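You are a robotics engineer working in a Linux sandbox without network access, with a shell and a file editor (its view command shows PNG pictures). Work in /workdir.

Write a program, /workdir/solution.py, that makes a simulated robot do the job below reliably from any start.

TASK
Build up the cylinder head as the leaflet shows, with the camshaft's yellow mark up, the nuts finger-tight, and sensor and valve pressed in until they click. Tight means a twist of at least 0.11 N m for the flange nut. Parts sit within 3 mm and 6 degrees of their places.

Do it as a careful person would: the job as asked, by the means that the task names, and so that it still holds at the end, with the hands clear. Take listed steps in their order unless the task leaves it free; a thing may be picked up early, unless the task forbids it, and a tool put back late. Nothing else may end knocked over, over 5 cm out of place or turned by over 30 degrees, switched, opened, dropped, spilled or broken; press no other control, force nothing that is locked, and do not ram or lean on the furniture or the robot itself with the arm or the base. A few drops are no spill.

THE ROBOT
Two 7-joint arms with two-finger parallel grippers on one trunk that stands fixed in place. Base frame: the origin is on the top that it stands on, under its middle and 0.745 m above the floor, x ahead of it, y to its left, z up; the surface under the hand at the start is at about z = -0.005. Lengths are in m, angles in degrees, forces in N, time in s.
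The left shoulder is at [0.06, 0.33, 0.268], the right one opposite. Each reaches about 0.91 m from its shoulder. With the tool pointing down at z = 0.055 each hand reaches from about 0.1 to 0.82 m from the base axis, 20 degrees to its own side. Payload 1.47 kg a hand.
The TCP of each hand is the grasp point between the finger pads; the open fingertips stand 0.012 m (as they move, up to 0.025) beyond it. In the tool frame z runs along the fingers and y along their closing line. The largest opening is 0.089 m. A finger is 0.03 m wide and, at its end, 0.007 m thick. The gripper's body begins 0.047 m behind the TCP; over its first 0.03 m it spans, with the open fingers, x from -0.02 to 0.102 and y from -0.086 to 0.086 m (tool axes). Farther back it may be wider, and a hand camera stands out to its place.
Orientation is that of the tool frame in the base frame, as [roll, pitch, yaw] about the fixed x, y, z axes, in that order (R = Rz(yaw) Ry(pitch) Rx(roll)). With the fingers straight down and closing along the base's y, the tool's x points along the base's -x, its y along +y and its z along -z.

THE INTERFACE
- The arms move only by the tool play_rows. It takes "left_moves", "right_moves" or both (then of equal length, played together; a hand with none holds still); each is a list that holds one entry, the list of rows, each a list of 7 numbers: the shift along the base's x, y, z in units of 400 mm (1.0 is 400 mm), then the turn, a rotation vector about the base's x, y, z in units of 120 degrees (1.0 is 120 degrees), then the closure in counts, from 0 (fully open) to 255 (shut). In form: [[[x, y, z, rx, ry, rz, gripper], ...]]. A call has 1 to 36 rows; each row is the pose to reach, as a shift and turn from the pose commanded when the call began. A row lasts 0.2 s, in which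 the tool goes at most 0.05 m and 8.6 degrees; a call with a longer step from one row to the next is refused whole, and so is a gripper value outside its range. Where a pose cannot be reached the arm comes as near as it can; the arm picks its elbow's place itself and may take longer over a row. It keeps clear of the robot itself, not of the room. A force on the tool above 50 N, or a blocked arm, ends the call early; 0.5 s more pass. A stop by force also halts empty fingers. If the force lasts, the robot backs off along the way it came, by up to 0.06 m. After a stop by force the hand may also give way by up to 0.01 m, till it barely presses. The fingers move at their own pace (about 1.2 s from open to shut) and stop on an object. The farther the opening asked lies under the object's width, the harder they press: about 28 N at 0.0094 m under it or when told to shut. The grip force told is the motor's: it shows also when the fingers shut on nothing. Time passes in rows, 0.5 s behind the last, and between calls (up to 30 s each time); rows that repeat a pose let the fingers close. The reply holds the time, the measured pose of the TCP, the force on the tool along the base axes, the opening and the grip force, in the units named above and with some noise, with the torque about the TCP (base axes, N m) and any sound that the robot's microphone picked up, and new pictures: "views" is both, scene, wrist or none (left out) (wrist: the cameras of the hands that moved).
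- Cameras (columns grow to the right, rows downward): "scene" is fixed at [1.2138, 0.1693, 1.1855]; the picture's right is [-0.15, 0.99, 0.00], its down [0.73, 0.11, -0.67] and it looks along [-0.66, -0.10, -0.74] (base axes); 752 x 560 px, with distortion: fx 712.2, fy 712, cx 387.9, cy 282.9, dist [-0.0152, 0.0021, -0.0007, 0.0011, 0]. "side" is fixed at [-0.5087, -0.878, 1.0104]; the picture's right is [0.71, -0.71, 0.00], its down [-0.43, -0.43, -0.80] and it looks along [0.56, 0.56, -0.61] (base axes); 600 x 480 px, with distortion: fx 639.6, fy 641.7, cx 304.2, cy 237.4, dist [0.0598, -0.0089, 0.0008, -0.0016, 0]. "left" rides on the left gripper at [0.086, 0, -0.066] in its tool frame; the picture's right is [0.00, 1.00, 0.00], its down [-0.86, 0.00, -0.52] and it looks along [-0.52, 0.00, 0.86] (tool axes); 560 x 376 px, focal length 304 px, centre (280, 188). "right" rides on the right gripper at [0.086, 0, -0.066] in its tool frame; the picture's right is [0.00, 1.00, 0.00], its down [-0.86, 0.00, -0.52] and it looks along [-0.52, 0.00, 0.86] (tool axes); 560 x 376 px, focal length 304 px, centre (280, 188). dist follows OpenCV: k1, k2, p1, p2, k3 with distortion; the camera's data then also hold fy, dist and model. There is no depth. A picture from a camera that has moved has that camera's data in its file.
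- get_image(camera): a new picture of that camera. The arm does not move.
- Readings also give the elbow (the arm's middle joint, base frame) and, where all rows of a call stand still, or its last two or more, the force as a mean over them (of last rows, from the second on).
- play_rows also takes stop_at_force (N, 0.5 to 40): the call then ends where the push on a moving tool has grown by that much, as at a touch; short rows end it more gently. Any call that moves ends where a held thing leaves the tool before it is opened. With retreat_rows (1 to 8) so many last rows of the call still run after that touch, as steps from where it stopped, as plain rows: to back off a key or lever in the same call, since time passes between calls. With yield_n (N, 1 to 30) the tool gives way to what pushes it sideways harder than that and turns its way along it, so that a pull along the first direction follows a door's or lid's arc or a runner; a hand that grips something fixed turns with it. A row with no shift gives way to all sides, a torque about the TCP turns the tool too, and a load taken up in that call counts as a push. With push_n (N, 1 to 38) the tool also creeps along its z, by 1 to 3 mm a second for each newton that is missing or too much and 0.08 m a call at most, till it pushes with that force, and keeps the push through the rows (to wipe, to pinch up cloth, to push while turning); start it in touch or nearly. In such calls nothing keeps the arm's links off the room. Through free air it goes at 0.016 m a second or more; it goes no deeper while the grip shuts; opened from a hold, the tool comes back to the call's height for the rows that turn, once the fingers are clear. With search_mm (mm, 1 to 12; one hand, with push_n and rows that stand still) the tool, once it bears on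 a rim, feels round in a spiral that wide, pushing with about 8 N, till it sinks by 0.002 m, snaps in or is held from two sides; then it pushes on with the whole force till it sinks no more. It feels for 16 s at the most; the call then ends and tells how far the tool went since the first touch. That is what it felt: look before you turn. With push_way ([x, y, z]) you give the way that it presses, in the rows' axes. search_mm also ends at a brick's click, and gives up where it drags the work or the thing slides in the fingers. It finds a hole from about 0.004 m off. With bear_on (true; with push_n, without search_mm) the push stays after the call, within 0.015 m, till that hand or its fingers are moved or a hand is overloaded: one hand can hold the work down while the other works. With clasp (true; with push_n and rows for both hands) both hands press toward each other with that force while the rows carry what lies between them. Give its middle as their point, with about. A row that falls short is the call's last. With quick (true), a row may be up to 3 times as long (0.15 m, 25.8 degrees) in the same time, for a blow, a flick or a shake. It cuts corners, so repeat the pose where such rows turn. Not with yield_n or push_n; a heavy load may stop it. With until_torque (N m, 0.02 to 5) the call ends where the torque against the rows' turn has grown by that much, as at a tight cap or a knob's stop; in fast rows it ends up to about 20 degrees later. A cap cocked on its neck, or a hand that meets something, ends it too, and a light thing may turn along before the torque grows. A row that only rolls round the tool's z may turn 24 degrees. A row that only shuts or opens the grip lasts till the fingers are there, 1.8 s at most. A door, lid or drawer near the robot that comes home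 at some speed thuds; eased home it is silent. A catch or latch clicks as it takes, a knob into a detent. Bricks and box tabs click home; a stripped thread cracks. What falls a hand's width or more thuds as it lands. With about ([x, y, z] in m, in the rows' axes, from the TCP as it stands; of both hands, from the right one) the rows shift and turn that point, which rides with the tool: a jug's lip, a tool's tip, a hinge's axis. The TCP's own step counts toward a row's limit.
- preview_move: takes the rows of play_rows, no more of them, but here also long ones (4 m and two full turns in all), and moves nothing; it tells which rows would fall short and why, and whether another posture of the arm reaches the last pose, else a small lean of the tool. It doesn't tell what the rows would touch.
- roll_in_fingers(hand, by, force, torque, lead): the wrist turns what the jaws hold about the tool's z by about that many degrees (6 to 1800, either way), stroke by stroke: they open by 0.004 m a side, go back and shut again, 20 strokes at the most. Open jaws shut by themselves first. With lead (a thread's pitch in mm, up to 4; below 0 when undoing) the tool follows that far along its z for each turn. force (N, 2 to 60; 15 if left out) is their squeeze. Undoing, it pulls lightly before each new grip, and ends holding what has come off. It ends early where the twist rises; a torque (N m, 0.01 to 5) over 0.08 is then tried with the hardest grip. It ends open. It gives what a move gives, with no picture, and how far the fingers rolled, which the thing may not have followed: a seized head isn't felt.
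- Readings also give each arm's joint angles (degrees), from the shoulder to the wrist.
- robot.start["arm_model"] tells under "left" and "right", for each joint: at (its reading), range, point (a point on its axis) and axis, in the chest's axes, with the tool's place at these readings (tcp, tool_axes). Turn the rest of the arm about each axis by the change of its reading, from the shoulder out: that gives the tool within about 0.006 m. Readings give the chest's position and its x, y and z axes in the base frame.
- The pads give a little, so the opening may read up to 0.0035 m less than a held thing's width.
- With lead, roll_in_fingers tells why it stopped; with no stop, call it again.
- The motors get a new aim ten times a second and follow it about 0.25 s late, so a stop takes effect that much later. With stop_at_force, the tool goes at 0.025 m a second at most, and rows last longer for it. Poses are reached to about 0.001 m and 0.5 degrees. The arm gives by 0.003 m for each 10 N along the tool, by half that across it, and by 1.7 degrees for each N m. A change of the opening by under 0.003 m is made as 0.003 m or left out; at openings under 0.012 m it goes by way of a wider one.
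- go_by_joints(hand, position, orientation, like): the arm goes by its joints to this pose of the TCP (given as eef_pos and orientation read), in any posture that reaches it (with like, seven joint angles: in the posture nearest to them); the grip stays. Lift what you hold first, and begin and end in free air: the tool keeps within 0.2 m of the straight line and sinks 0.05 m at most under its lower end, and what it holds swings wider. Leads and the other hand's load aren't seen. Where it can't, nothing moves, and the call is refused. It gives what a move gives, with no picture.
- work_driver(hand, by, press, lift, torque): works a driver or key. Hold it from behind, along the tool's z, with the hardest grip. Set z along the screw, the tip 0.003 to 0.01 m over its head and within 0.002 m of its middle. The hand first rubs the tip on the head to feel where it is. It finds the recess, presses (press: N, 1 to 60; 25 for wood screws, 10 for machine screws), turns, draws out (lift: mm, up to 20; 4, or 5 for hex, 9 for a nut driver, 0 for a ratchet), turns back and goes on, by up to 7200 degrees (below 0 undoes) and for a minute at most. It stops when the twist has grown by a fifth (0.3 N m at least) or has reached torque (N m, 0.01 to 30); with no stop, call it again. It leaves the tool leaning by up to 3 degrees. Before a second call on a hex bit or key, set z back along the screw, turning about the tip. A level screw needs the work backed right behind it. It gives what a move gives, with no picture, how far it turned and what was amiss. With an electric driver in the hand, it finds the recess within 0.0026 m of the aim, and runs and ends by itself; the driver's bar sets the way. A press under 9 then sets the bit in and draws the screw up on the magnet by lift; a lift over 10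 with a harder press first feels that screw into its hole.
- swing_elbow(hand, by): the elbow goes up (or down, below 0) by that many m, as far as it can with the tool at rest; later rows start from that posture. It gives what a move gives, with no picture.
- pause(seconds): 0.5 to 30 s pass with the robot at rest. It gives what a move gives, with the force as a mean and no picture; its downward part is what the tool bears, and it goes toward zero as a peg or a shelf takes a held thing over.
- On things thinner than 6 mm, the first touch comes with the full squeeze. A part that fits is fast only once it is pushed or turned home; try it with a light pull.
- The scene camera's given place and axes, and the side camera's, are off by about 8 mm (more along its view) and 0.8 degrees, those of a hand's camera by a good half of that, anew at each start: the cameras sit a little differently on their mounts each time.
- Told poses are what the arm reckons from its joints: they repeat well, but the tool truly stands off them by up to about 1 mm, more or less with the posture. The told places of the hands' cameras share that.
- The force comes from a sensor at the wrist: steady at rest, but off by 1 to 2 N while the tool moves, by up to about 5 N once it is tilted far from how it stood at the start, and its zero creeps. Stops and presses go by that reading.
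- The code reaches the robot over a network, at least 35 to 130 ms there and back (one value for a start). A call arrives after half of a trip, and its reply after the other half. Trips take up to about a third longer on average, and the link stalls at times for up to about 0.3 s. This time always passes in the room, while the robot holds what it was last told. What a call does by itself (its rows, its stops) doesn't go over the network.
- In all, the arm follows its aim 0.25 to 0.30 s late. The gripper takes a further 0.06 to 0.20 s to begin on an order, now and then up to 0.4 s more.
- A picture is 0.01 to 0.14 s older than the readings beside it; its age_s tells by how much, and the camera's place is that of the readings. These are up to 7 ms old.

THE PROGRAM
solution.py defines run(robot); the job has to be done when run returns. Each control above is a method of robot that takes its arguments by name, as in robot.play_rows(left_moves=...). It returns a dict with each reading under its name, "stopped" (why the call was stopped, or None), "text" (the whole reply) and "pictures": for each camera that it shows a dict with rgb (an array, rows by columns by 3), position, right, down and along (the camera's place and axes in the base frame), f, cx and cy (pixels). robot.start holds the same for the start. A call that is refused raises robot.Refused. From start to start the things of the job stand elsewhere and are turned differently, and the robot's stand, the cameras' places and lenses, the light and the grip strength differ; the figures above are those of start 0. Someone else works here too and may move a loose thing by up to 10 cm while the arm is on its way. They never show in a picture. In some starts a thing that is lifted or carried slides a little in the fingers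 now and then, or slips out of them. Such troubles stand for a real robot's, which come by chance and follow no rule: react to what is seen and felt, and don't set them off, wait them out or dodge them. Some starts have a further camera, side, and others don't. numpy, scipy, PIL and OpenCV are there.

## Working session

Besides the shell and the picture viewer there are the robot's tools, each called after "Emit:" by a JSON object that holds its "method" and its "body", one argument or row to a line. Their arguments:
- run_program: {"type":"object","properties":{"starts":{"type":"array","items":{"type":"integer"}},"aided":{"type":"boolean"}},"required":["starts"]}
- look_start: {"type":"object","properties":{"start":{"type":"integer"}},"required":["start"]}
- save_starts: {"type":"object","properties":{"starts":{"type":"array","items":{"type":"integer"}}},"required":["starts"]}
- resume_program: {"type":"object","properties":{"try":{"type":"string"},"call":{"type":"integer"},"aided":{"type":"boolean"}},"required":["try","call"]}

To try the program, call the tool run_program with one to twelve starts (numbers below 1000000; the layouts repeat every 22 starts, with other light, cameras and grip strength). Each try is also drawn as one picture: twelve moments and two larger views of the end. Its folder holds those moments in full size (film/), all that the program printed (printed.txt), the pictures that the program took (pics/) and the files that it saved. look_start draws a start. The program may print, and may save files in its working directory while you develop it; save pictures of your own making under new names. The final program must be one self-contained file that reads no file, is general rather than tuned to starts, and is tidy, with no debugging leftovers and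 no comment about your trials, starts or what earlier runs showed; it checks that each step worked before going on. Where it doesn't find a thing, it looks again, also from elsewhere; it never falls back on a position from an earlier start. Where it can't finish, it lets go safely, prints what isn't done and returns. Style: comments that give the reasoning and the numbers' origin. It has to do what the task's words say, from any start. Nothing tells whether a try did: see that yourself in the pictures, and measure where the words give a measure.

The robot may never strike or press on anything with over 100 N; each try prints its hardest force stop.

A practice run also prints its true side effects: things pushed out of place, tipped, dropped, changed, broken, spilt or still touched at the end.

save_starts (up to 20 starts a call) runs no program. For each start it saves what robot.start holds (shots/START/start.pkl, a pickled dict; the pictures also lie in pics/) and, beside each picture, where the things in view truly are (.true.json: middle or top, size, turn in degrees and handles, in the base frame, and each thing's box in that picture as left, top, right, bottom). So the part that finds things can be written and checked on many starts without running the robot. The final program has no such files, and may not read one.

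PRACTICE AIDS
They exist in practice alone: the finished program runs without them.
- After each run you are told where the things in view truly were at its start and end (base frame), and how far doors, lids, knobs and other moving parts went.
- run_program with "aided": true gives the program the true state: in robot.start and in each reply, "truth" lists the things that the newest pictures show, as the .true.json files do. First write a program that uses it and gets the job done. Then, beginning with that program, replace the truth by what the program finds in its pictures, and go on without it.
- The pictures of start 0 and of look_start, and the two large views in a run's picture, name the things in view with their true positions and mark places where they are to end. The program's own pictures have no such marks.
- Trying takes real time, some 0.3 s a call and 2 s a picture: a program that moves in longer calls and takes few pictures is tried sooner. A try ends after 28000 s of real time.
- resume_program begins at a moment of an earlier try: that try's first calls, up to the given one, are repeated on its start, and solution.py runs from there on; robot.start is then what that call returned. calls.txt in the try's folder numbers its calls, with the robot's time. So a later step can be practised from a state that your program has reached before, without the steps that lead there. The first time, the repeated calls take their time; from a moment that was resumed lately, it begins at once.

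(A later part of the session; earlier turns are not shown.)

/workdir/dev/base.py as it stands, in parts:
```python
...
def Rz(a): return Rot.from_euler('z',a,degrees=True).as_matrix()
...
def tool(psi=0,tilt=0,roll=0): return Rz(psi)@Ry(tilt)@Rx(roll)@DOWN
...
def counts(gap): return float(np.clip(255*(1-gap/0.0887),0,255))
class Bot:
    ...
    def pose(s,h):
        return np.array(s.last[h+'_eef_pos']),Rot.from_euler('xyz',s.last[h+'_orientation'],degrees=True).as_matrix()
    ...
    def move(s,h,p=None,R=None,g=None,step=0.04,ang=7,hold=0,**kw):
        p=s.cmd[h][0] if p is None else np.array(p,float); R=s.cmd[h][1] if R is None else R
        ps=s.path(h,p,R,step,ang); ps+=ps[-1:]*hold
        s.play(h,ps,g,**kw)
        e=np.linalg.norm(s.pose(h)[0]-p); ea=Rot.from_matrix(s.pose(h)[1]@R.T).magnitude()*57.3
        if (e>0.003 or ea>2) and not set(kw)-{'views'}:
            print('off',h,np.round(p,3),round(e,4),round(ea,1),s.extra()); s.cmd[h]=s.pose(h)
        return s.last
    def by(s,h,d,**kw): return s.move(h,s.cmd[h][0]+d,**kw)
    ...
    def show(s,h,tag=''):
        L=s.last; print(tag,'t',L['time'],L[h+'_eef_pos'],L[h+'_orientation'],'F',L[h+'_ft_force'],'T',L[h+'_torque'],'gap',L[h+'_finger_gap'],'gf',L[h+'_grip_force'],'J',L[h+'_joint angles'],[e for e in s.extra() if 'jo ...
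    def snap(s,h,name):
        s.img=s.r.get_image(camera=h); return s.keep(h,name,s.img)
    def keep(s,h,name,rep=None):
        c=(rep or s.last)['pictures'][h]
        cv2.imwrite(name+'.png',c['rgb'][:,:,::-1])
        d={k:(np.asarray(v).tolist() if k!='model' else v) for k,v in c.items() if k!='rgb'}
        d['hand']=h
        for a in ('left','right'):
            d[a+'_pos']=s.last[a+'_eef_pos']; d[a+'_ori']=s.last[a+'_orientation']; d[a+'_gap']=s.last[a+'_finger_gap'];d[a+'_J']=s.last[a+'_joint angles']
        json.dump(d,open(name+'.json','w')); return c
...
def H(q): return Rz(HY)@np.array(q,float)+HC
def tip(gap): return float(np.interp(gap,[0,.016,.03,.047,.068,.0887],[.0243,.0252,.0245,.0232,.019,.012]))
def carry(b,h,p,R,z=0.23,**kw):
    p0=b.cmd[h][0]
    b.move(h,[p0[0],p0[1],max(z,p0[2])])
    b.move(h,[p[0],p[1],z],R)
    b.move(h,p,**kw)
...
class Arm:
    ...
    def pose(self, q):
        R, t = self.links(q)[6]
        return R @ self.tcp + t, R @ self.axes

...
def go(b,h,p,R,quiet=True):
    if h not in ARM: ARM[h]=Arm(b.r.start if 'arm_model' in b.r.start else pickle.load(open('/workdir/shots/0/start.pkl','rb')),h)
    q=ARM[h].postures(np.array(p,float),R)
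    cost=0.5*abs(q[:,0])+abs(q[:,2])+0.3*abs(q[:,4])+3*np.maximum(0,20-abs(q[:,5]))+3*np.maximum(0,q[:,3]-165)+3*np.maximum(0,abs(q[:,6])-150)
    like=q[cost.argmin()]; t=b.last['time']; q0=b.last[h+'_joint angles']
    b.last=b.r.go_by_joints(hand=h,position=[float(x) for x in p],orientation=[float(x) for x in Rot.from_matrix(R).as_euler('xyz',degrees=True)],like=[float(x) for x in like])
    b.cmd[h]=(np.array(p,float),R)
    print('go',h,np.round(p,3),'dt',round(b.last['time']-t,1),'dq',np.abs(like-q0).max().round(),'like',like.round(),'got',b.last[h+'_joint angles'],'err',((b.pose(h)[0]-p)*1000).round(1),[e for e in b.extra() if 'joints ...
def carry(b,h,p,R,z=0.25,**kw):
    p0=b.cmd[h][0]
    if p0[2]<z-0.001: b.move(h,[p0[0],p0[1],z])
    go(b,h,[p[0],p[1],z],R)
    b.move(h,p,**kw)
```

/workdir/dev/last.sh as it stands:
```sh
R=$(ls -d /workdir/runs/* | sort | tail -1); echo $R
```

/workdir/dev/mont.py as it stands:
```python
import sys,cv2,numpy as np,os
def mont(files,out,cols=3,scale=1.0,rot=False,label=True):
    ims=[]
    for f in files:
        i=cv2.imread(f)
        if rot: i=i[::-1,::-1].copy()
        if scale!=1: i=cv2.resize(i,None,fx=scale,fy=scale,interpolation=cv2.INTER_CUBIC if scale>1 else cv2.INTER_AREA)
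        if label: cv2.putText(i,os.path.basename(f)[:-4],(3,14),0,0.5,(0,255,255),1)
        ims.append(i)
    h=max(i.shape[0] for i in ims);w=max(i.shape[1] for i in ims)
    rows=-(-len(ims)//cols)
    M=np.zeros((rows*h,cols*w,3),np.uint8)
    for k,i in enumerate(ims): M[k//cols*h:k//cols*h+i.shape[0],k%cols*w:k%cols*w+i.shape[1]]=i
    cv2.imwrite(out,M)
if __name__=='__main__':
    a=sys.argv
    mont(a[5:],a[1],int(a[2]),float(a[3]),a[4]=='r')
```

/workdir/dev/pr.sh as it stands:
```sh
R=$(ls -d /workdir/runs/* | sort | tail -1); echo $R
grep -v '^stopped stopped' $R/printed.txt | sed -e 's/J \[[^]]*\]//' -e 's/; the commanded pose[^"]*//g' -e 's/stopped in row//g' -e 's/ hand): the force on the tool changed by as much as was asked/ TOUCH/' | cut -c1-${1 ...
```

Emit:
{"method": "resume_program", "body": {
  "try": "runs/014_start0",
  "call": 209,
  "aided": true
}}

```text
start 0: the program ran to its end; ended at 888 s after 54 calls; force stops 0; side effects: none; picture: runs/017_start0/film.png
truly, at the start (base frame, m): exhaust tappet middle [0.234, 0.34, 0.008], turned -69.0 degrees; inlet tappet middle [0.353, 0.438, 0.008], turned -10.0 degrees; inlet tappet middle [0.509, 0.204, 0.008], turned 87.0 degrees; exhaust tappet middle [0.29, 0.315, 0.008], turned 175.0 degrees; exhaust tappet middle [0.259, 0.554, 0.008], turned -17.0 degrees; inlet tappet middle [0.538, 0.354, 0.008], turned 62.0 degrees; inlet tappet middle [0.244, 0.266, 0.008], turned 120.0 degrees; exhaust tappet middle [0.243, 0.401, 0.008], turned -116.0 degrees; camshaft middle [0.108, 0.014, 0.034], turned -96.0 degrees; bearing cap middle [0.505, -0.094, 0.008], turned 160.0 degrees; bearing cap middle [0.176, -0.196, 0.008], turned 164.0 degrees; bearing cap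 middle [0.241, -0.265, 0.008], turned -153.0 degrees; flange nut middle [0.439, -0.03, 0.001], turned -34.0 degrees; flange nut middle [0.352, -0.484, 0.001], turned -48.0 degrees; flange nut middle [0.17, -0.403, 0.001], turned 45.0 degrees; flange nut middle [0.299, -0.314, 0.001], turned -20.0 degrees
truly, at the end (base frame, m): exhaust tappet middle [0.313, 0.133, 0.106], turned -72.0 degrees; inlet tappet middle [0.303, -0.105, 0.106], turned -11.0 degrees; inlet tappet middle [0.305, -0.069, 0.106], turned 84.0 degrees; exhaust tappet middle [0.309, 0.026, 0.106], turned 172.0 degrees; exhaust tappet middle [0.301, -0.141, 0.106], turned -16.0 degrees; inlet tappet middle [0.346, 0.198, 0.009], turned -152.0 degrees; inlet tappet middle [0.312, 0.097, 0.106], turned 118.0 degrees; exhaust tappet middle [0.306, -0.034, 0.106], turned -123.0 degrees; camshaft middle [0.308, 0.005, 0.135], turned -92.0 degrees; bearing cap middle [0.314, 0.163, 0.149], turned 88.0 degrees; bearing cap middle [0.308, -0.003, 0.149], turned 87.0 degrees; bearing cap middle [0.301, -0.17, 0.149], turned -93.0 degrees; flange nut middle [0.439, -0.03, 0.001], turned -34.0 degrees; flange nut middle [0.276, -0.17, 0.168], turned -13.0 degrees; flange nut middle [0.17, -0.403, 0.001], turned 45.0 degrees; flange nut middle [0.324, -0.172, 0.168], turned 92.0 degrees
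 the tool changed by as much as was asked; the commanded pose now lies on the row's line, as far along as the tool got"]
grip t 814.8 [0.2246, 0.1823, 0.1213] [180.0, 6.1, 116.9] F [1.3, 0.0, 0.2] T [0.0, 0.19, -0.02] gap 0.0 gf 22.6 J [31.2, -55.0, 11.6, 177.2, 15.1, 52.7, 146.5] []
go left [0.361 0.473 0.2  ] dt 5.9 dq 258.0 like [ -21.  -27.   -2.  148.   -7.   57. -111.] got [-20.1, -27.3, -2.0, 148.2, -7.5, 56.7, -110.9] err [0.2 0.  0.1] []
put t 826.4 [0.3612, 0.4725, 0.0223] [-179.9, 5.9, -92.9] F [0.8, 0.4, 0.3] T [-0.07, 0.11, 0.02] gap 0.0 gf 22.9 J [-21.9, 0.8, -3.2, 159.0, -16.7, 18.2, -102.1] []
go left [0.36  0.469 0.28 ] dt 1.5 dq 34.0 like [ -20.   -4.  -26.  118.   27.  101. -141.] got [-19.6, -4.4, -25.8, 117.7, 27.1, 101.0, -141.1] err [ 0.5 -0.3  0.7] []
down t 838.0 [0.3602, 0.4687, 0.0264] [-179.8, -45.0, -93.2] F [2.1, 0.1, 0.3] T [0.04, 0.24, -0.23] gap 0.0381 gf 0.1 J [-21.8, 24.0, -21.9, 129.6, 39.4, 71.6, -165.7] []
grip t 839.7 [0.3602, 0.4687, 0.0264] [-179.8, -45.0, -93.2] F [2.2, 0.2, 0.2] T [0.01, 0.25, -0.24] gap 0.0 gf 22.6 J [-21.8, 24.0, -21.9, 129.6, 39.4, 71.6, -165.7] []
go left [0.249 0.074 0.28 ] dt 2.9 dq 106.0 like [ 85. -30.  -0. 144. -44.  83. -63.] got [81.8, -29.5, 2.1, 143.8, -43.0, 81.8, -63.9] err [ 0.  -0.1  0.3] []
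over t 848.0 [0.2494, 0.0742, 0.1534] [179.7, 44.9, -160.1] F [1.1, 0.1, 1.4] T [-0.05, 0.25, 0.04] gap 0.0 gf 22.6 J [78.5, -16.9, 2.3, 154.3, -49.6, 64.2, -48.1] []
in (rim at 0.1489) t 866.6 [0.247, 0.0719, 0.1353] [-179.9, 44.9, -159.6] F [-3.0, 0.5, 6.5] T [-0.04, 0.27, 0.04] gap 0.0 gf 22.7 J [77.7, -13.6, 3.1, 154.4, -50.8, 61.9, -44.7] ['the left tool went since the first touch: [-0.0018, -0.001, -0.0021]']
off left [0.227 0.065 0.177] 0.0031 0.2 ["left joints allow a turn about the tool's z of: [130.0, -230.0]"]
go left [0.268 0.081 0.28 ] dt 1.9 dq 42.0 like [ 45. -30.   4. 136.   2.  74. -42.] got [44.5, -30.4, 4.5, 136.5, 2.4, 73.6, -42.2] err [ 0.6 -0.1 -0.4] []
touch (home at 0.1705) t 879.0 [0.2686, 0.0808, 0.1703] [-180.0, 0.0, -90.1] F [1.0, 0.2, 0.6] T [-0.03, 0.15, 0.0] gap 0.0 gf 22.4 J [44.4, -24.5, 5.6, 150.5, 2.8, 54.0, -42.3] []
pressed t 883.3 [0.2681, 0.0805, 0.1555] [-180.0, 0.0, -90.1] F [1.0, 0.0, 0.6] T [0.01, 0.15, 0.0] gap 0.0 gf 22.5 J [44.4, -23.0, 5.8, 152.0, 2.9, 50.9, -42.2] []
touch (home at 0.1705) t 886.5 [0.2681, 0.0805, 0.1664] [-180.0, 0.1, -90.1] F [1.1, 0.4, 0.4] T [-0.04, 0.16, 0.01] gap 0.0 gf 22.5 J [44.2, -24.1, 5.8, 150.9, 2.9, 53.2, -42.3] []
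```

```bash
cd /workdir; R=$(bash dev/last.sh); cat $R/printed.txt | sed -e 's/; the commanded pose[^"]*//g' -e 's/J \[[^]]*\]//' | cut -c1-330 | head -36; python dev/mont.py v/a.png 4 0.85 n $R/s_{above,held,over,in,let,top,pressed,done}.png $R/v_{put,held,over,in,let,top,pressed,done}.png; tail -1 $R/calls.txt
```

```text
go right [ 0.15 -0.62  0.33] dt 2.4 dq 68.0 like [-71. -34.  -1. 131.  -1.  83.  78.] got [-70.0, -34.5, -2.1, 131.1, -1.2, 83.3, 78.4] err [-0.6  0.1  0.1] []
go left [0.272 0.495 0.28 ] dt 6.2 dq 280.0 like [ -72.  -29.   -0.  142.   36.   95. -129.] got [-67.4, -29.1, -3.9, 142.0, 35.6, 93.4, -127.7] err [-0.2  0.1  0.4] []
down t 753.7 [0.2724, 0.495, 0.0255] [-179.8, -45.0, -51.2] F [1.8, 0.0, -0.1] T [0.0, 0.2, -0.15] gap 0.0435 gf 0.0  []
grip t 755.4 [0.2723, 0.4951, 0.0255] [-179.8, -45.0, -51.2] F [1.9, 0.1, -0.1] T [-0.02, 0.18, -0.14] gap 0.0269 gf 27.4  []
go left [ 0.243 -0.085  0.28 ] dt 3.7 dq 149.0 like [ 83.  -9.   3. 127. -49.  67. -72.] got [80.6, -9.2, 4.9, 127.5, -49.1, 67.0, -72.1] err [-0.5  0.   0.2] []
over t 764.8 [0.2437, -0.0846, 0.1588] [-179.9, 45.0, -179.9] F [1.6, 0.2, -0.9] T [-0.01, 0.21, -0.01] gap 0.0269 gf 28.0  []
in (rim at 0.1549) t 783.0 [0.2454, -0.0844, 0.1485] [-179.9, 45.5, 179.0] F [2.4, 1.2, 5.8] T [0.01, 0.1, -0.01] gap 0.0269 gf 28.0  ['the left tool went since the first touch: [0.0026, 0.0007, -0.0014]']
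off left [ 0.224 -0.084  0.19 ] 0.0043 0.7 ["left joints allow a turn about the tool's z of: [110.0, -230.0]"]
go left [ 0.26  -0.085  0.28 ] dt 1.9 dq 49.0 like [ 40.  -4.  24. 112.   2.  71. -27.] got [41.9, -3.3, 21.7, 111.7, 1.4, 71.4, -26.7] err [ 0.2 -0.8 -0.1] []
touch (home at 0.1831) t 795.0 [0.2604, -0.0856, 0.1831] [179.9, 0.1, -89.9] F [1.2, 0.0, 0.3] T [0.0, 0.18, 0.01] gap 0.0 gf 22.3  []
pressed t 799.2 [0.2611, -0.0858, 0.1742] [-179.7, -0.1, -90.0] F [-1.5, 4.8, 11.5] T [0.04, 0.05, 0.01] gap 0.0 gf 22.2  []
touch (home at 0.1831) t 802.4 [0.2607, -0.0855, 0.1788] [179.8, 0.1, -89.9] F [1.1, -0.3, 0.0] T [0.05, 0.16, 0.01] gap 0.0 gf 22.3  []
go left [0.223 0.184 0.24 ] dt 4.3 dq 176.0 like [ 32. -61.   5. 160.   8.  76. 150.] got [28.8, -61.6, 7.6, 160.0, 10.1, 76.3, 147.7] err [ 0.1 -0.2  0. ] []
stopped stopped in row 1 (left hand): the force on the tool changed by as much as was asked
down t 813.1 [0.2246, 0.1824, 0.1213] [179.9, 6.1, 116.9] F [-0.1, 0.3, 1.4] T [-0.02, 0.16, -0.01] gap 0.0347 gf 0.0  ["stopped in row 1 (left hand): the force on the tool changed by as much as was asked"]
grip t 814.8 [0.2246, 0.1823, 0.1213] [180.0, 6.1, 116.9] F [1.3, 0.0, 0.2] T [0.0, 0.19, -0.02] gap 0.0 gf 22.6  []
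go left [0.361 0.473 0.2  ] dt 5.9 dq 258.0 like [ -21.  -27.   -2.  148.   -7.   57. -111.] got [-20.1, -27.3, -2.0, 148.2, -7.5, 56.7, -110.9] err [0.2 0.  0.1] []
put t 826.4 [0.3612, 0.4725, 0.0223] [-179.9, 5.9, -92.9] F [0.8, 0.4, 0.3] T [-0.07, 0.11, 0.02] gap 0.0 gf 22.9  []
go left [0.36  0.469 0.28 ] dt 1.5 dq 34.0 like [ -20.   -4.  -26.  118.   27.  101. -141.] got [-19.6, -4.4, -25.8, 117.7, 27.1, 101.0, -141.1] err [ 0.5 -0.3  0.7] []
down t 838.0 [0.3602, 0.4687, 0.0264] [-179.8, -45.0, -93.2] F [2.1, 0.1, 0.3] T [0.04, 0.24, -0.23] gap 0.0381 gf 0.1  []
grip t 839.7 [0.3602, 0.4687, 0.0264] [-179.8, -45.0, -93.2] F [2.2, 0.2, 0.2] T [0.01, 0.25, -0.24] gap 0.0 gf 22.6  []
go left [0.249 0.074 0.28 ] dt 2.9 dq 106.0 like [ 85. -30.  -0. 144. -44.  83. -63.] got [81.8, -29.5, 2.1, 143.8, -43.0, 81.8, -63.9] err [ 0.  -0.1  0.3] []
over t 848.0 [0.2494, 0.0742, 0.1534] [179.7, 44.9, -160.1] F [1.1, 0.1, 1.4] T [-0.05, 0.25, 0.04] gap 0.0 gf 22.6  []
in (rim at 0.1489) t 866.6 [0.247, 0.0719, 0.1353] [-179.9, 44.9, -159.6] F [-3.0, 0.5, 6.5] T [-0.04, 0.27, 0.04] gap 0.0 gf 22.7  ['the left tool went since the first touch: [-0.0018, -0.001, -0.0021]']
off left [0.227 0.065 0.177] 0.0031 0.2 ["left joints allow a turn about the tool's z of: [130.0, -230.0]"]
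go left [0.268 0.081 0.28 ] dt 1.9 dq 42.0 like [ 45. -30.   4. 136.   2.  74. -42.] got [44.5, -30.4, 4.5, 136.5, 2.4, 73.6, -42.2] err [ 0.6 -0.1 -0.4] []
touch (home at 0.1705) t 879.0 [0.2686, 0.0808, 0.1703] [-180.0, 0.0, -90.1] F [1.0, 0.2, 0.6] T [-0.03, 0.15, 0.0] gap 0.0 gf 22.4  []
pressed t 883.3 [0.2681, 0.0805, 0.1555] [-180.0, 0.0, -90.1] F [1.0, 0.0, 0.6] T [0.01, 0.15, 0.0] gap 0.0 gf 22.5  []
touch (home at 0.1705) t 886.5 [0.2681, 0.0805, 0.1664] [-180.0, 0.1, -90.1] F [1.1, 0.4, 0.4] T [-0.04, 0.16, 0.01] gap 0.0 gf 22.5  []
263 888.0 s play_rows
```

View /workdir/v/a.png

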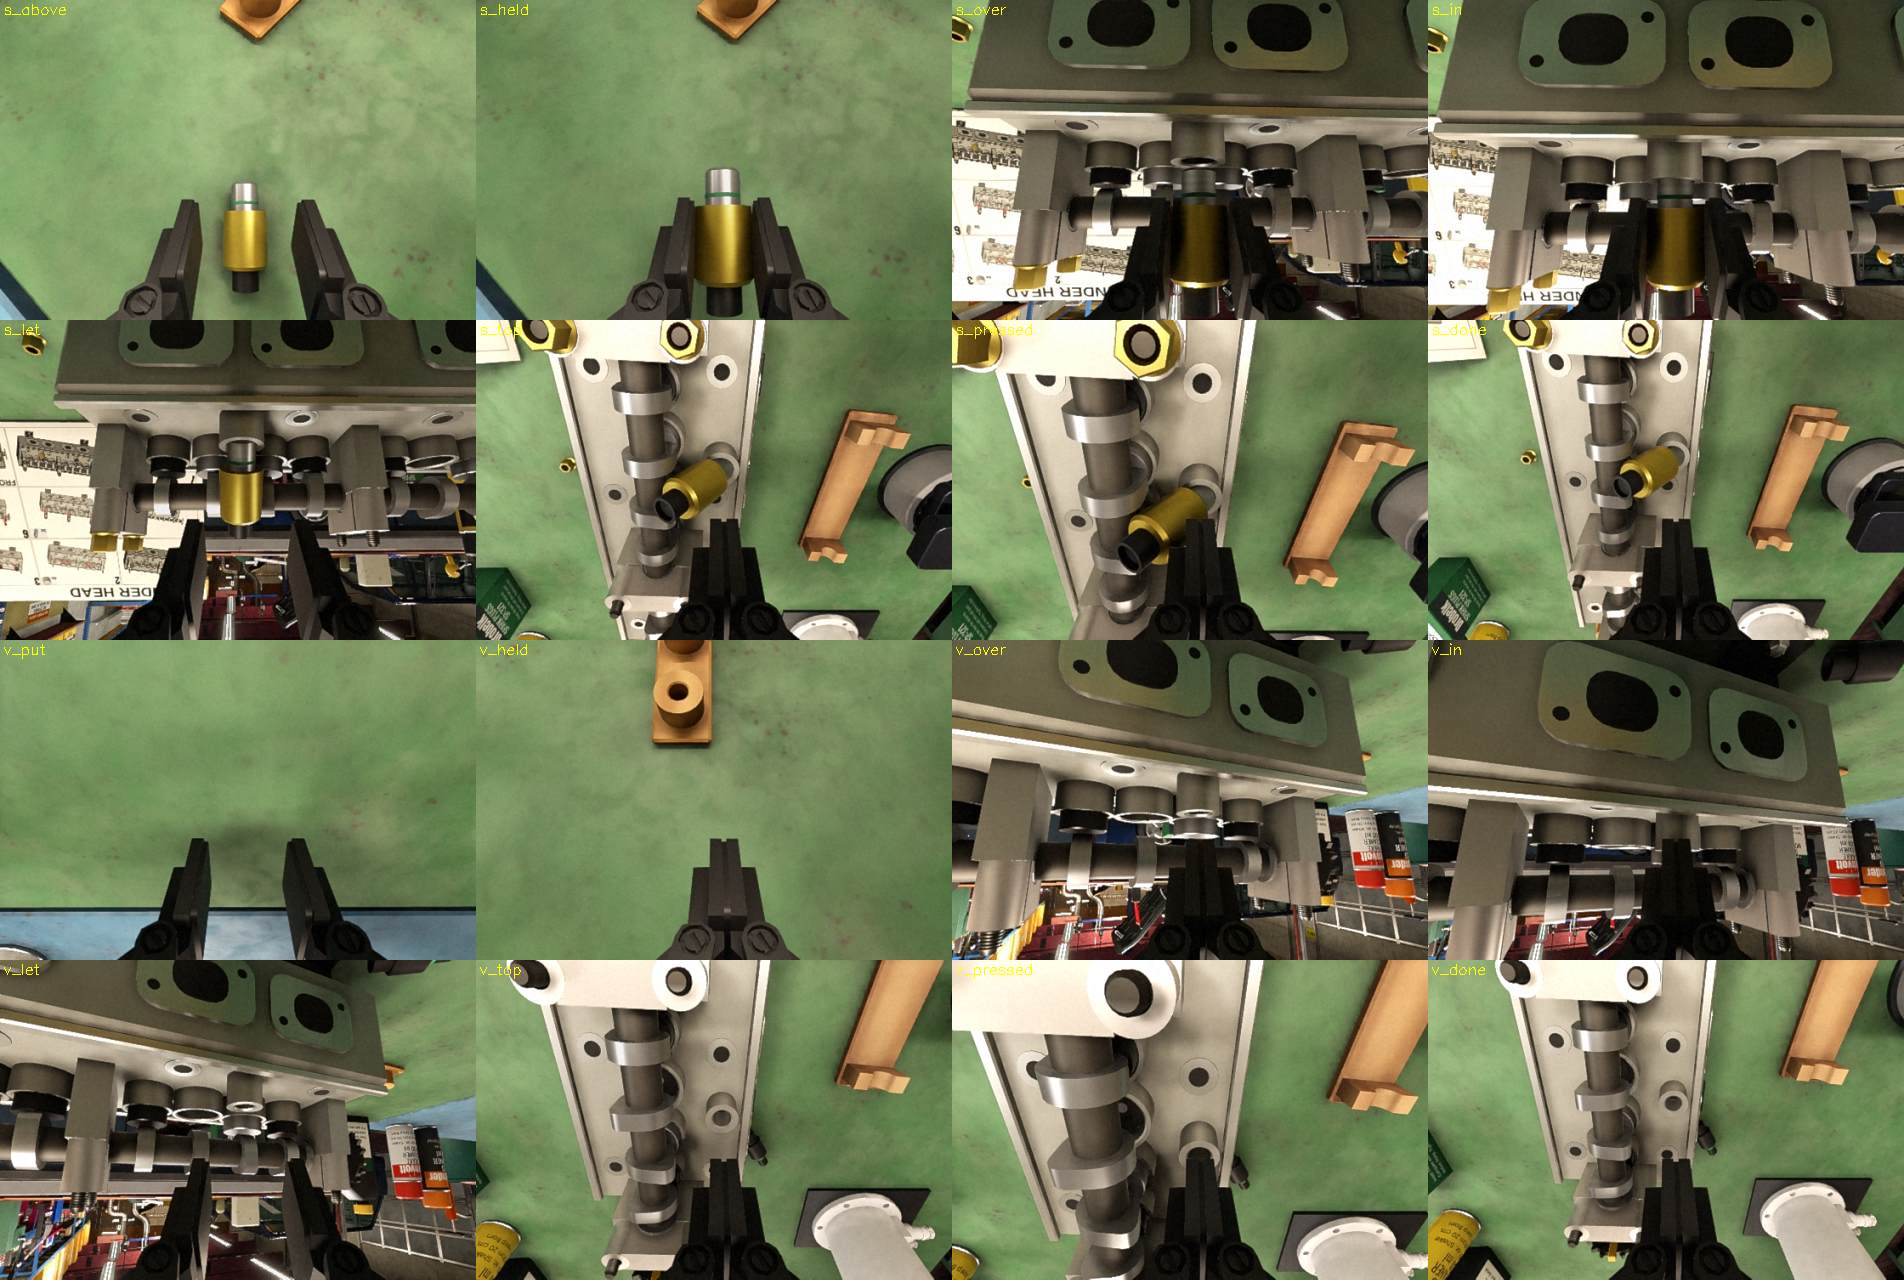

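```bash
cd /workdir && R=runs/017_start0; python - <<'E'
import cv2,numpy as np
R='/workdir/runs/017_start0/'
a=[cv2.resize(cv2.imread(R+f's_{n}.png')[110:376,200:380][::-1,::-1],None,fx=2.6,fy=2.6,interpolation=cv2.INTER_CUBIC) for n in ('held','over','in','let')]
a=(255*(np.hstack(a)/255)**.7).astype(np.uint8)
s=cv2.imread(R+'s_scene.png'); b=np.zeros((560,a.shape[1],3),np.uint8); b[:,:752]=s
cv2.imwrite('/workdir/v/a.png',np.vstack([a,b]))
E
grep -n . $R/calls.txt | sed -n 209,222p
```

```text
209:209 740.0 s play_rows
210:210 742.4 s go_by_joints
211:211 748.6 s go_by_joints
212:212 751.1 s play_rows
213:213 753.7 s play_rows
214:214 755.4 s play_rows
215:215 757.0 s play_rows
216:216 759.0 s play_rows
217:217 762.7 s go_by_joints
218:218 764.8 s play_rows
219:219 783.0 s play_rows
220:220 784.9 s play_rows
221:221 786.4 s play_rows
222:222 787.7 s play_rows
```

View /workdir/v/a.png

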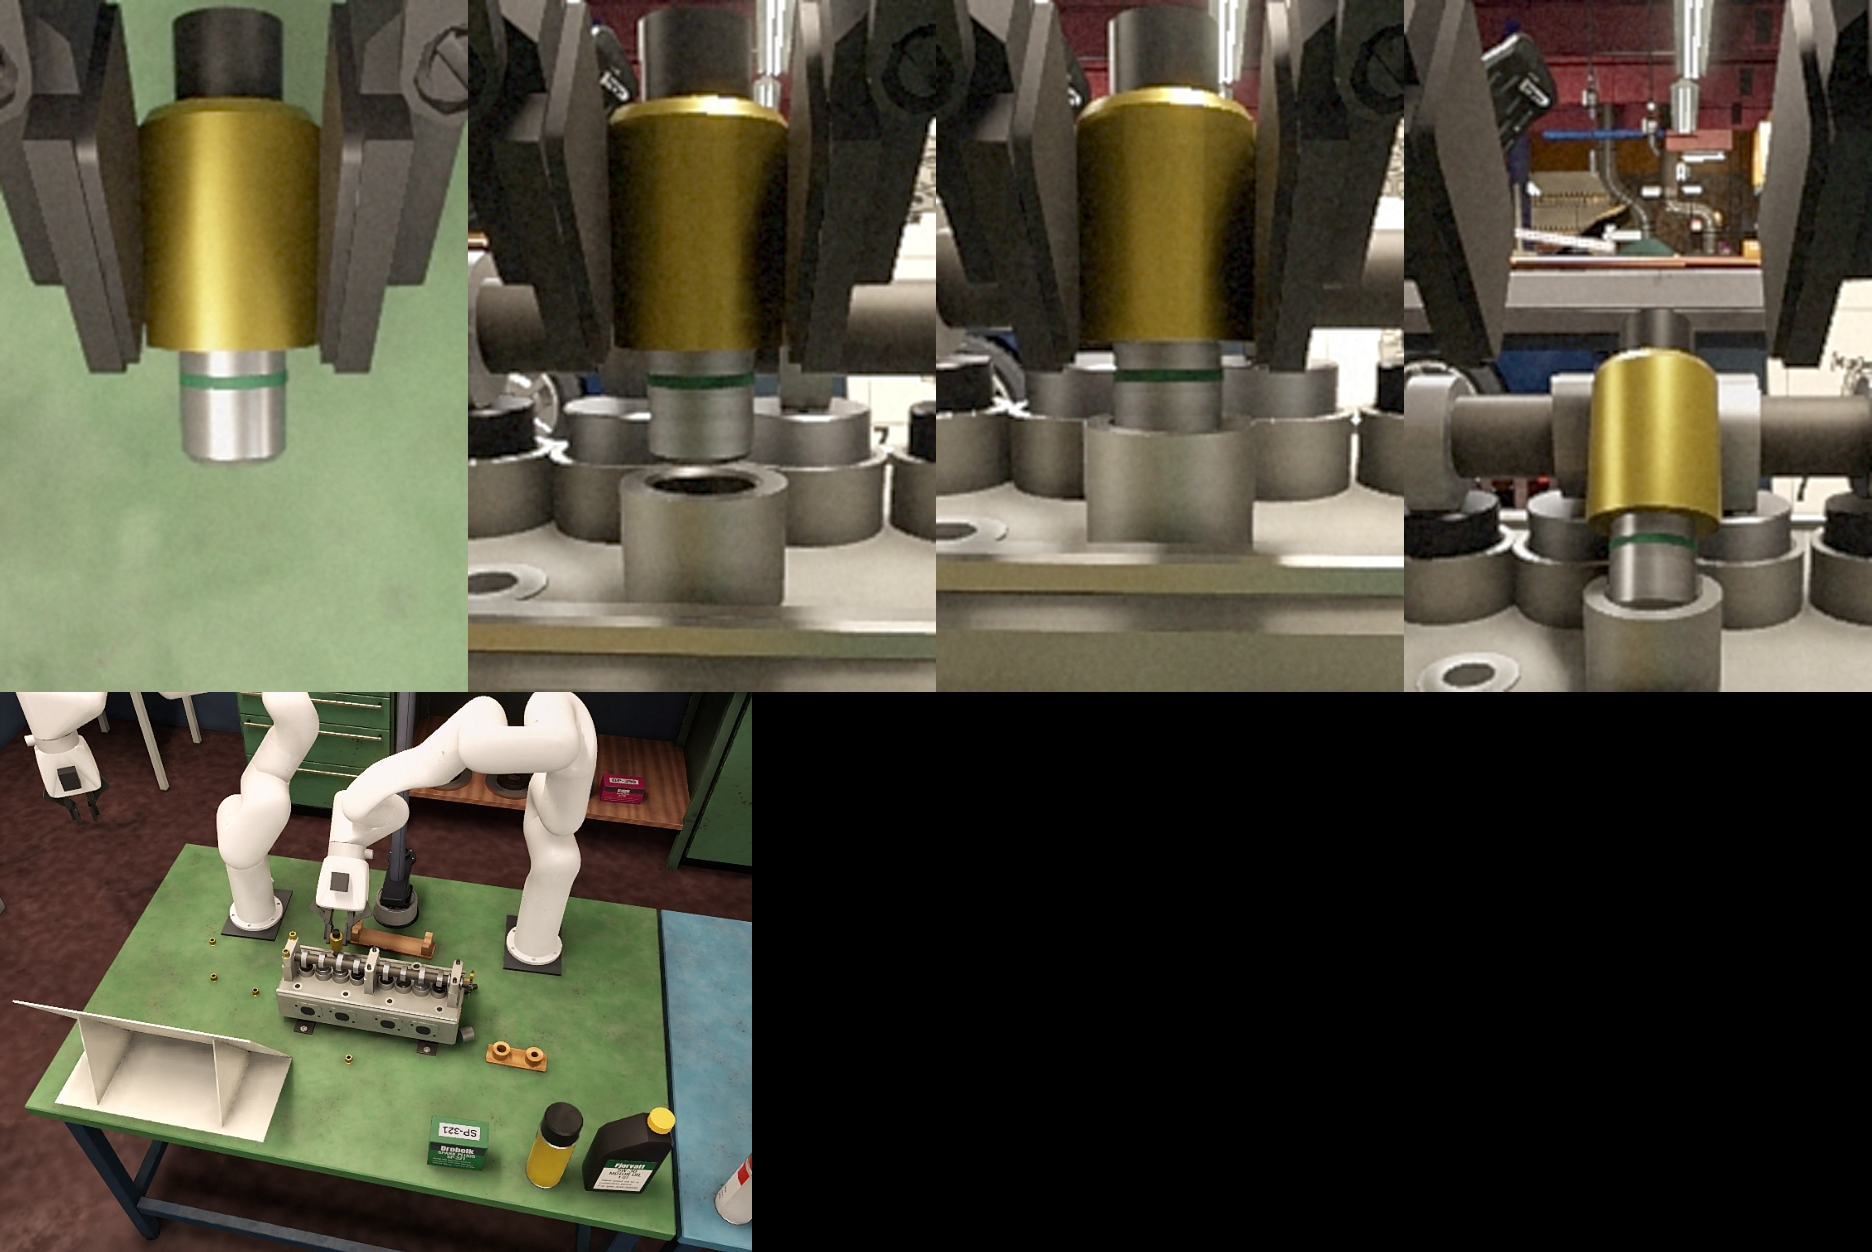

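```bash
cd /workdir && cat > dev/x13.py <<'E'
def dirv(a): return np.array([np.cos(np.radians(a)),np.sin(np.radians(a)),0])
def fit(b,h,name,ctr,a,d,tilt,psi_in,y,half,top):
    R=tool(a+180,tilt); u=dirv(a)
    corner=ctr-u*0.002; corner[2]=TZ+0.0025
    P=corner-R@[-.0155,0,tip(d)]
    b.g[h]=counts(d+0.016)
    carry(b,h,P+[0,0,.04],R,z=.28,hold=3,views='wrist'); b.keep(h,name+'_above')
    b.move(h,P,stop_at_force=6,hold=1); b.show(h,'down')
    b.move(h,g=255,hold=1); b.show(h,'grip')
    b.by(h,[0,0,.04],step=0.02,hold=2,views='wrist'); b.keep(h,name+'_held')
    rel=R.T@(ctr-P)
    R=tool(psi_in,tilt-90)
    T=H([-.044,y,.018+half+.0176])-R@rel
    carry(b,h,T+[0,0,.004],R,z=.28,hold=3,views='wrist'); b.keep(h,name+'_over'); b.show(h,f'over rim {T[2]:.4f}')
    for k in range(0,34,2):
        b.move(h,T-[0,0,k/1000],hold=2); b.show(h,f'{k} mm')
        if k==10: b.snap(h,name+'_mid')
        if b.last[h+'_ft_force'][2]>38: break
    b.snap(h,name+'_in')
    b.move(h,b.pose(h)[0]+[0,0,.001],hold=2); b.show(h,'eased')
    b.move(h,g=counts(d+0.012),hold=1); b.show(h,'open')
    b.by(h,-R[:,2]*.03+[0,0,.02],hold=2,views='wrist'); b.keep(h,name+'_let')
    b.by(h,[0,0,.08])
    b.g[h]=255
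    T=H([-.044,y,.018+half+top+tip(0)])
    carry(b,h,T+[0,0,.025],tool(90),z=.28,hold=2,views='wrist'); b.keep(h,name+'_top')
    b.move(h,T-[0,0,.004],stop_at_force=3,step=.003); b.show(h,f'touch (home at {T[2]:.4f})')
    b.move(h,T-[0,0,.025],stop_at_force=36,step=.001,hold=2,views='wrist'); b.show(h,f'pressed'); b.keep(h,name+'_pressed')
    b.by(h,[0,0,.03],hold=1)
    b.move(h,T-[0,0,.004],stop_at_force=3,step=.003); b.show(h,f'touch (home at {T[2]:.4f})')
    b.by(h,[0,0,.05],hold=2,views='wrist'); b.keep(h,name+'_done')
def run(robot):
    b=Bot(robot); h='left'
    go(b,'right',[0.15,-0.62,0.33],tool(30))
    u=dirv(-51); v=dirv(39)
    fit(b,h,'s',np.array([.278,.486,TZ+.0135])-.0027*u+.0013*v,-51,.027,45,0,-.083,.0173,.030)
    u=dirv(117); v=dirv(207); c=np.array([.222,.186,TZ+.0107])-.0019*u-.0005*v
    R=tool(297,-14,0)
    P=c+u*.004; P[2]=TZ+.0025; P=P-R@[.0155,0,.025]+u*.012
    b.g[h]=counts(.030)
    carry(b,h,P+[-.02,0,.12],R,z=.24,hold=1)
    b.move(h,P+[-.005,0,.03],stop_at_force=6); b.show(h,'down')
    b.move(h,P,stop_at_force=6,hold=1,views='both'); b.show(h,'down')
    cv2.imwrite('v_scene.png',b.last['pictures']['scene']['rgb'][:,:,::-1])
    b.move(h,g=255,hold=1); b.show(h,'grip')
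    b.move(h,P+[-.005,0,.03]); b.move(h,P+[-.02,0,.12])
    if b.last[h+'_finger_gap']<.01: return
    rel=R.T@(c-P); R2=Rz(150)@R; c2=np.array([.36,.46,c[2]])
    P2=c2-R2@rel
    carry(b,h,P2+[0,0,.01],R2,z=.2)
    b.move(h,P2-[0,0,.002],stop_at_force=3,step=.002); b.show(h,'put')
    b.move(h,g=counts(.035),hold=1); b.by(h,[0,0,.05],hold=2,views='wrist'); b.keep(h,'v_put')
    fit(b,h,'v',c2,267,.0215,45,20,.083,.0111,.0236)
E
cat dev/base.py dev/x13.py > solution.py
```

```text
(no output)
```

Emit:
{"method": "resume_program", "body": {
  "try": "runs/014_start0",
  "call": 209,
  "aided": true
}}

```text
start 0: the program ran to its end; ended at 823 s after 48 calls; force stops 1, the hardest at 50 N; side effects: none; picture: runs/018_start0/film.png
truly, at the start (base frame, m): exhaust tappet middle [0.234, 0.34, 0.008], turned -69.0 degrees; inlet tappet middle [0.353, 0.438, 0.008], turned -10.0 degrees; inlet tappet middle [0.509, 0.204, 0.008], turned 87.0 degrees; exhaust tappet middle [0.29, 0.315, 0.008], turned 175.0 degrees; exhaust tappet middle [0.259, 0.554, 0.008], turned -17.0 degrees; inlet tappet middle [0.538, 0.354, 0.008], turned 62.0 degrees; inlet tappet middle [0.244, 0.266, 0.008], turned 120.0 degrees; exhaust tappet middle [0.243, 0.401, 0.008], turned -116.0 degrees; camshaft middle [0.108, 0.014, 0.034], turned -96.0 degrees; bearing cap middle [0.505, -0.094, 0.008], turned 160.0 degrees; bearing cap middle [0.176, -0.196, 0.008], turned 164.0 degrees; bearing cap middle [0.241, -0.265, 0.008], turned -153.0 degrees; flange nut middle [0.439, -0.03, 0.001], turned -34.0 degrees; flange nut middle [0.352, -0.484, 0.001], turned -48.0 degrees; flange nut middle [0.17, -0.403, 0.001], turned 45.0 degrees; flange nut middle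 [0.299, -0.314, 0.001], turned -20.0 degrees
truly, at the end (base frame, m): exhaust tappet middle [0.313, 0.133, 0.106], turned -72.0 degrees; inlet tappet middle [0.303, -0.105, 0.106], turned -11.0 degrees; inlet tappet middle [0.305, -0.069, 0.106], turned 84.0 degrees; exhaust tappet middle [0.309, 0.026, 0.106], turned 172.0 degrees; exhaust tappet middle [0.301, -0.141, 0.106], turned -16.0 degrees; inlet tappet middle [0.346, 0.198, 0.009], turned -152.0 degrees; inlet tappet middle [0.312, 0.097, 0.106], turned 118.0 degrees; exhaust tappet middle [0.306, -0.034, 0.106], turned -123.0 degrees; camshaft middle [0.308, 0.005, 0.135], turned -93.0 degrees; bearing cap middle [0.314, 0.163, 0.149], turned 88.0 degrees; bearing cap middle [0.308, -0.003, 0.149], turned 87.0 degrees; bearing cap middle [0.301, -0.17, 0.149], turned -93.0 degrees; flange nut middle [0.439, -0.03, 0.001], turned -34.0 degrees; flange nut middle [0.276, -0.17, 0.168], turned -13.0 degrees; flange nut middle [0.17, -0.403, 0.001], turned 45.0 degrees; flange nut middle [0.324, -0.172, 0.168], turned 92.0 degrees
(home at 0.1831) t 809.5 [0.261, -0.0858, 0.1826] [-179.8, 0.0, -90.1] F [0.9, 0.6, 1.2] T [-0.02, 0.16, 0.01] gap 0.0 gf 22.7 J [41.2, 1.5, 23.3, 123.2, -1.0, 55.4, -25.1] ['stops so far: 1, the hardest at 50 N', "stopped in row 12 (left hand): the force on the tool changed by as much as was asked; the commanded pose now lies on the row's line, as far along as the tool got"]
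go left [0.2   0.191 0.24 ] dt 4.2 dq 176.0 like [ 33. -77.   3. 167.  10.  78. 150.] got [29.9, -77.4, 5.4, 166.7, 12.5, 78.7, 147.6] err [ 0.8 -0.3  0.3] ['stops so far: 1, the hardest at 50 N']
off left [0.2   0.191 0.146] 0.0045 0.2 ["left hand out of reach, approached as far as the arm can: row 3 (row 3: the arm would meet the robot's body; short by 0.005 m and 0.0 degrees)", "left joints allow a turn about the tool's z of: [310.0, -10.0]", 'stops so far: 1, the hardest at 50 N']
down t 818.9 [0.2007, 0.1909, 0.1496] [180.0, 14.0, 117.0] F [1.2, 0.1, 0.3] T [0.0, 0.17, -0.04] gap 0.0299 gf 0.0 J [18.4, -85.3, 23.8, 181.1, 34.1, 74.6, 133.0] ["left hand out of reach, approached as far as the arm can: row 1 (row 1: the arm would meet the robot's body; short by 0.031 m and 0.0 degrees)", 'stops so far: 1, the hardest at 50 N']
down t 819.8 [0.2007, 0.1909, 0.1496] [180.0, 14.0, 117.0] F [1.2, 0.1, 0.3] T [0.0, 0.18, -0.04] gap 0.0299 gf 0.1 J [18.4, -85.3, 23.8, 181.1, 34.1, 74.6, 133.1] ["left hand out of reach, approached as far as the arm can: row 1 (row 1: the arm would meet the robot's body; short by 0.03 m and 0.0 degrees)", 'stops so far: 1, the hardest at 50 N']
off left [0.22  0.191 0.026] 0.1255 0.2 ["left joints allow a turn about the tool's z of: [310.0, 0.0]", 'stops so far: 1, the hardest at 50 N']
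grip t 821.5 [0.2007, 0.1909, 0.1495] [180.0, 14.0, 117.0] F [1.2, 0.0, 0.3] T [0.02, 0.17, -0.03] gap 0.0 gf 23.2 J [18.4, -85.3, 23.8, 181.1, 34.1, 74.5, 133.1] ['stops so far: 1, the hardest at 50 N']
off left [0.215 0.191 0.056] 0.0951 0.0 ["left hand out of reach, approached as far as the arm can: row 1 (row 1: the arm would meet the robot's body; short by 0.032 m and 0.0 degrees)", "left joints allow a turn about the tool's z of: [310.0, 0.0]", 'stops so far: 1, the hardest at 50 N']
off left [0.2   0.191 0.146] 0.004 0.0 ["left hand out of reach, approached as far as the arm can: row 1 (row 1: the arm would meet the robot's body; short by 0.004 m and 0.0 degrees)", "left joints allow a turn about the tool's z of: [310.0, 0.0]", 'stops so far: 1, the hardest at 50 N']
```

```bash
cd /workdir; R=$(bash dev/last.sh); cat $R/printed.txt | grep -v '^go \|^stopped stopped' | sed -e 's/; the commanded pose[^"]*//g' -e 's/J \[[^]]*\]//' | cut -c1-230 | head -60; python dev/mont.py v/a.png 4 0.85 n $(ls $R/[sv]_{held,over,mid,in,let,top,pressed,done}.png 2>/dev/null); tail -1 $R/calls.txt
```

```text
down t 753.6 [0.2728, 0.4951, 0.0259] [-179.8, -45.0, -51.2] F [1.9, 0.1, -0.1] T [-0.01, 0.21, -0.16] gap 0.0435 gf 0.0  []
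grip t 755.4 [0.2728, 0.495, 0.0259] [-179.8, -45.0, -51.2] F [2.0, -0.1, 0.6] T [0.01, 0.22, -0.16] gap 0.0269 gf 27.4  []
over rim 0.1549 t 764.9 [0.2436, -0.0854, 0.1591] [-179.8, 45.1, -179.8] F [1.6, 0.4, -0.8] T [-0.04, 0.23, -0.04] gap 0.0269 gf 28.7  []
0 mm t 766.2 [0.2433, -0.0846, 0.1553] [-179.8, 45.1, -179.8] F [1.8, 0.4, -0.5] T [-0.04, 0.28, -0.04] gap 0.0269 gf 27.6  []
2 mm t 767.5 [0.2435, -0.0846, 0.1529] [-179.8, 45.1, -179.8] F [1.2, 0.6, -0.6] T [-0.06, 0.2, -0.06] gap 0.0269 gf 28.2  []
4 mm t 768.8 [0.2422, -0.0849, 0.1521] [-179.7, 45.1, -179.8] F [-0.6, 1.4, 2.9] T [-0.03, 0.17, -0.03] gap 0.0269 gf 28.0  []
6 mm t 770.1 [0.2427, -0.0848, 0.1494] [-179.8, 45.1, -179.8] F [-0.7, 0.5, 2.4] T [0.01, 0.24, 0.0] gap 0.0269 gf 28.1  []
8 mm t 771.4 [0.2426, -0.0849, 0.1493] [-179.7, 45.2, -179.7] F [-0.2, 1.5, 5.3] T [0.03, 0.18, 0.0] gap 0.0269 gf 27.8  []
off left [ 0.243 -0.085  0.145] 0.0038 0.4 ["left joints allow a turn about the tool's z of: [120.0, -230.0]"]
10 mm t 772.7 [0.2426, -0.0849, 0.1486] [-179.7, 45.3, -179.7] F [-1.7, 3.0, 8.7] T [0.08, 0.17, 0.03] gap 0.0269 gf 28.1  []
12 mm t 774.1 [0.2427, -0.085, 0.1426] [-179.8, 45.3, -179.8] F [-1.4, 2.6, 6.9] T [0.06, 0.19, 0.02] gap 0.0269 gf 28.1  []
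14 mm t 775.4 [0.2426, -0.0851, 0.1424] [-179.8, 45.4, -179.7] F [-2.4, 4.8, 11.6] T [0.12, 0.14, 0.04] gap 0.0269 gf 27.7  []
16 mm t 776.7 [0.2427, -0.0852, 0.1416] [-179.8, 45.5, -179.6] F [-2.7, 6.1, 14.9] T [0.18, 0.13, 0.09] gap 0.0269 gf 28.3  []
off left [ 0.243 -0.085  0.137] 0.0044 0.4 ["left joints allow a turn about the tool's z of: [120.0, -220.0]"]
18 mm t 778.0 [0.2426, -0.0853, 0.1412] [-179.8, 45.6, -179.6] F [-2.9, 7.2, 17.7] T [0.22, 0.1, 0.12] gap 0.0269 gf 28.0  []
off left [ 0.243 -0.085  0.135] 0.0041 0.7 ["left joints allow a turn about the tool's z of: [120.0, -220.0]"]
20 mm t 779.3 [0.2431, -0.0854, 0.139] [-179.5, 46.2, -179.1] F [-2.7, 10.3, 25.8] T [0.23, -0.16, 0.18] gap 0.0269 gf 28.1  []
22 mm t 780.5 [0.2441, -0.0853, 0.133] [-179.4, 46.2, -179.1] F [-1.3, 8.9, 25.8] T [0.21, -0.16, 0.11] gap 0.0269 gf 27.9  []
24 mm t 781.8 [0.2446, -0.0853, 0.1317] [-179.3, 46.3, -179.0] F [-1.6, 9.8, 27.3] T [0.21, -0.17, 0.12] gap 0.0269 gf 28.4  []
off left [ 0.243 -0.085  0.129] 0.0033 0.2 ["left joints allow a turn about the tool's z of: [120.0, -220.0]"]
26 mm t 783.1 [0.2446, -0.0853, 0.1317] [-179.3, 46.3, -179.0] F [-1.1, 11.5, 30.5] T [0.24, -0.17, 0.09] gap 0.0269 gf 28.2  []
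28 mm t 784.4 [0.2435, -0.085, 0.1261] [-179.4, 46.4, -178.8] F [-0.9, 8.4, 28.0] T [0.31, -0.18, 0.24] gap 0.0269 gf 28.1  []
30 mm t 785.7 [0.2435, -0.0851, 0.1248] [-179.5, 46.4, -178.9] F [-1.1, 9.5, 31.1] T [0.51, -0.29, 0.43] gap 0.0269 gf 28.0  []
32 mm t 787.0 [0.2434, -0.0851, 0.1234] [-179.6, 46.5, -178.9] F [-1.6, 11.1, 33.3] T [0.4, -0.3, 0.17] gap 0.0269 gf 28.0  []
eased t 788.4 [0.2431, -0.0851, 0.1229] [-179.6, 46.4, -178.9] F [-0.9, 9.5, 29.9] T [0.34, -0.18, 0.13] gap 0.0269 gf 27.7  []
open t 790.7 [0.2431, -0.0851, 0.1227] [-179.6, 46.4, -178.9] F [1.5, 0.0, 0.6] T [0.0, 0.21, 0.01] gap 0.0388 gf 0.0  []
off left [ 0.222 -0.085  0.166] 0.0149 1.5 ["left joints allow a turn about the tool's z of: [120.0, -220.0]"]
touch (home at 0.1831) t 800.6 [0.2608, -0.0855, 0.1854] [-179.9, 0.1, -90.1] F [0.8, 0.2, 0.8] T [0.06, 0.11, 0.0] gap 0.0 gf 22.5  ["stopped in row 10 (left hand): the force on the tool changed by as much as was asked"]
pressed t 805.1 [0.2609, -0.0868, 0.1825] [-180.0, 0.4, -90.1] F [1.0, 0.6, 0.8] T [0.0, 0.16, 0.0] gap 0.0 gf 22.6  ['heard: snap', 'stops so far: 1, the hardest at 50 N', 'stopped in row 20 (left hand): the force on the tool pas
touch (home at 0.1831) t 809.5 [0.261, -0.0858, 0.1826] [-179.8, 0.0, -90.1] F [0.9, 0.6, 1.2] T [-0.02, 0.16, 0.01] gap 0.0 gf 22.7  ['stops so far: 1, the hardest at 50 N', "stopped in row 12 (left hand): the force on the tool c
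off left [0.2   0.191 0.146] 0.0045 0.2 ["left hand out of reach, approached as far as the arm can: row 3 (row 3: the arm would meet the robot's body; short by 0.005 m and 0.0 degrees)", "left joints allow a turn about the tool's 
down t 818.9 [0.2007, 0.1909, 0.1496] [180.0, 14.0, 117.0] F [1.2, 0.1, 0.3] T [0.0, 0.17, -0.04] gap 0.0299 gf 0.0  ["left hand out of reach, approached as far as the arm can: row 1 (row 1: the arm would meet the robot's body; sh
down t 819.8 [0.2007, 0.1909, 0.1496] [180.0, 14.0, 117.0] F [1.2, 0.1, 0.3] T [0.0, 0.18, -0.04] gap 0.0299 gf 0.1  ["left hand out of reach, approached as far as the arm can: row 1 (row 1: the arm would meet the robot's body; sh
off left [0.22  0.191 0.026] 0.1255 0.2 ["left joints allow a turn about the tool's z of: [310.0, 0.0]", 'stops so far: 1, the hardest at 50 N']
grip t 821.5 [0.2007, 0.1909, 0.1495] [180.0, 14.0, 117.0] F [1.2, 0.0, 0.3] T [0.02, 0.17, -0.03] gap 0.0 gf 23.2  ['stops so far: 1, the hardest at 50 N']
off left [0.215 0.191 0.056] 0.0951 0.0 ["left hand out of reach, approached as far as the arm can: row 1 (row 1: the arm would meet the robot's body; short by 0.032 m and 0.0 degrees)", "left joints allow a turn about the tool's 
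off left [0.2   0.191 0.146] 0.004 0.0 ["left hand out of reach, approached as far as the arm can: row 1 (row 1: the arm would meet the robot's body; short by 0.004 m and 0.0 degrees)", "left joints allow a turn about the tool's z
257 823.3 s play_rows
```

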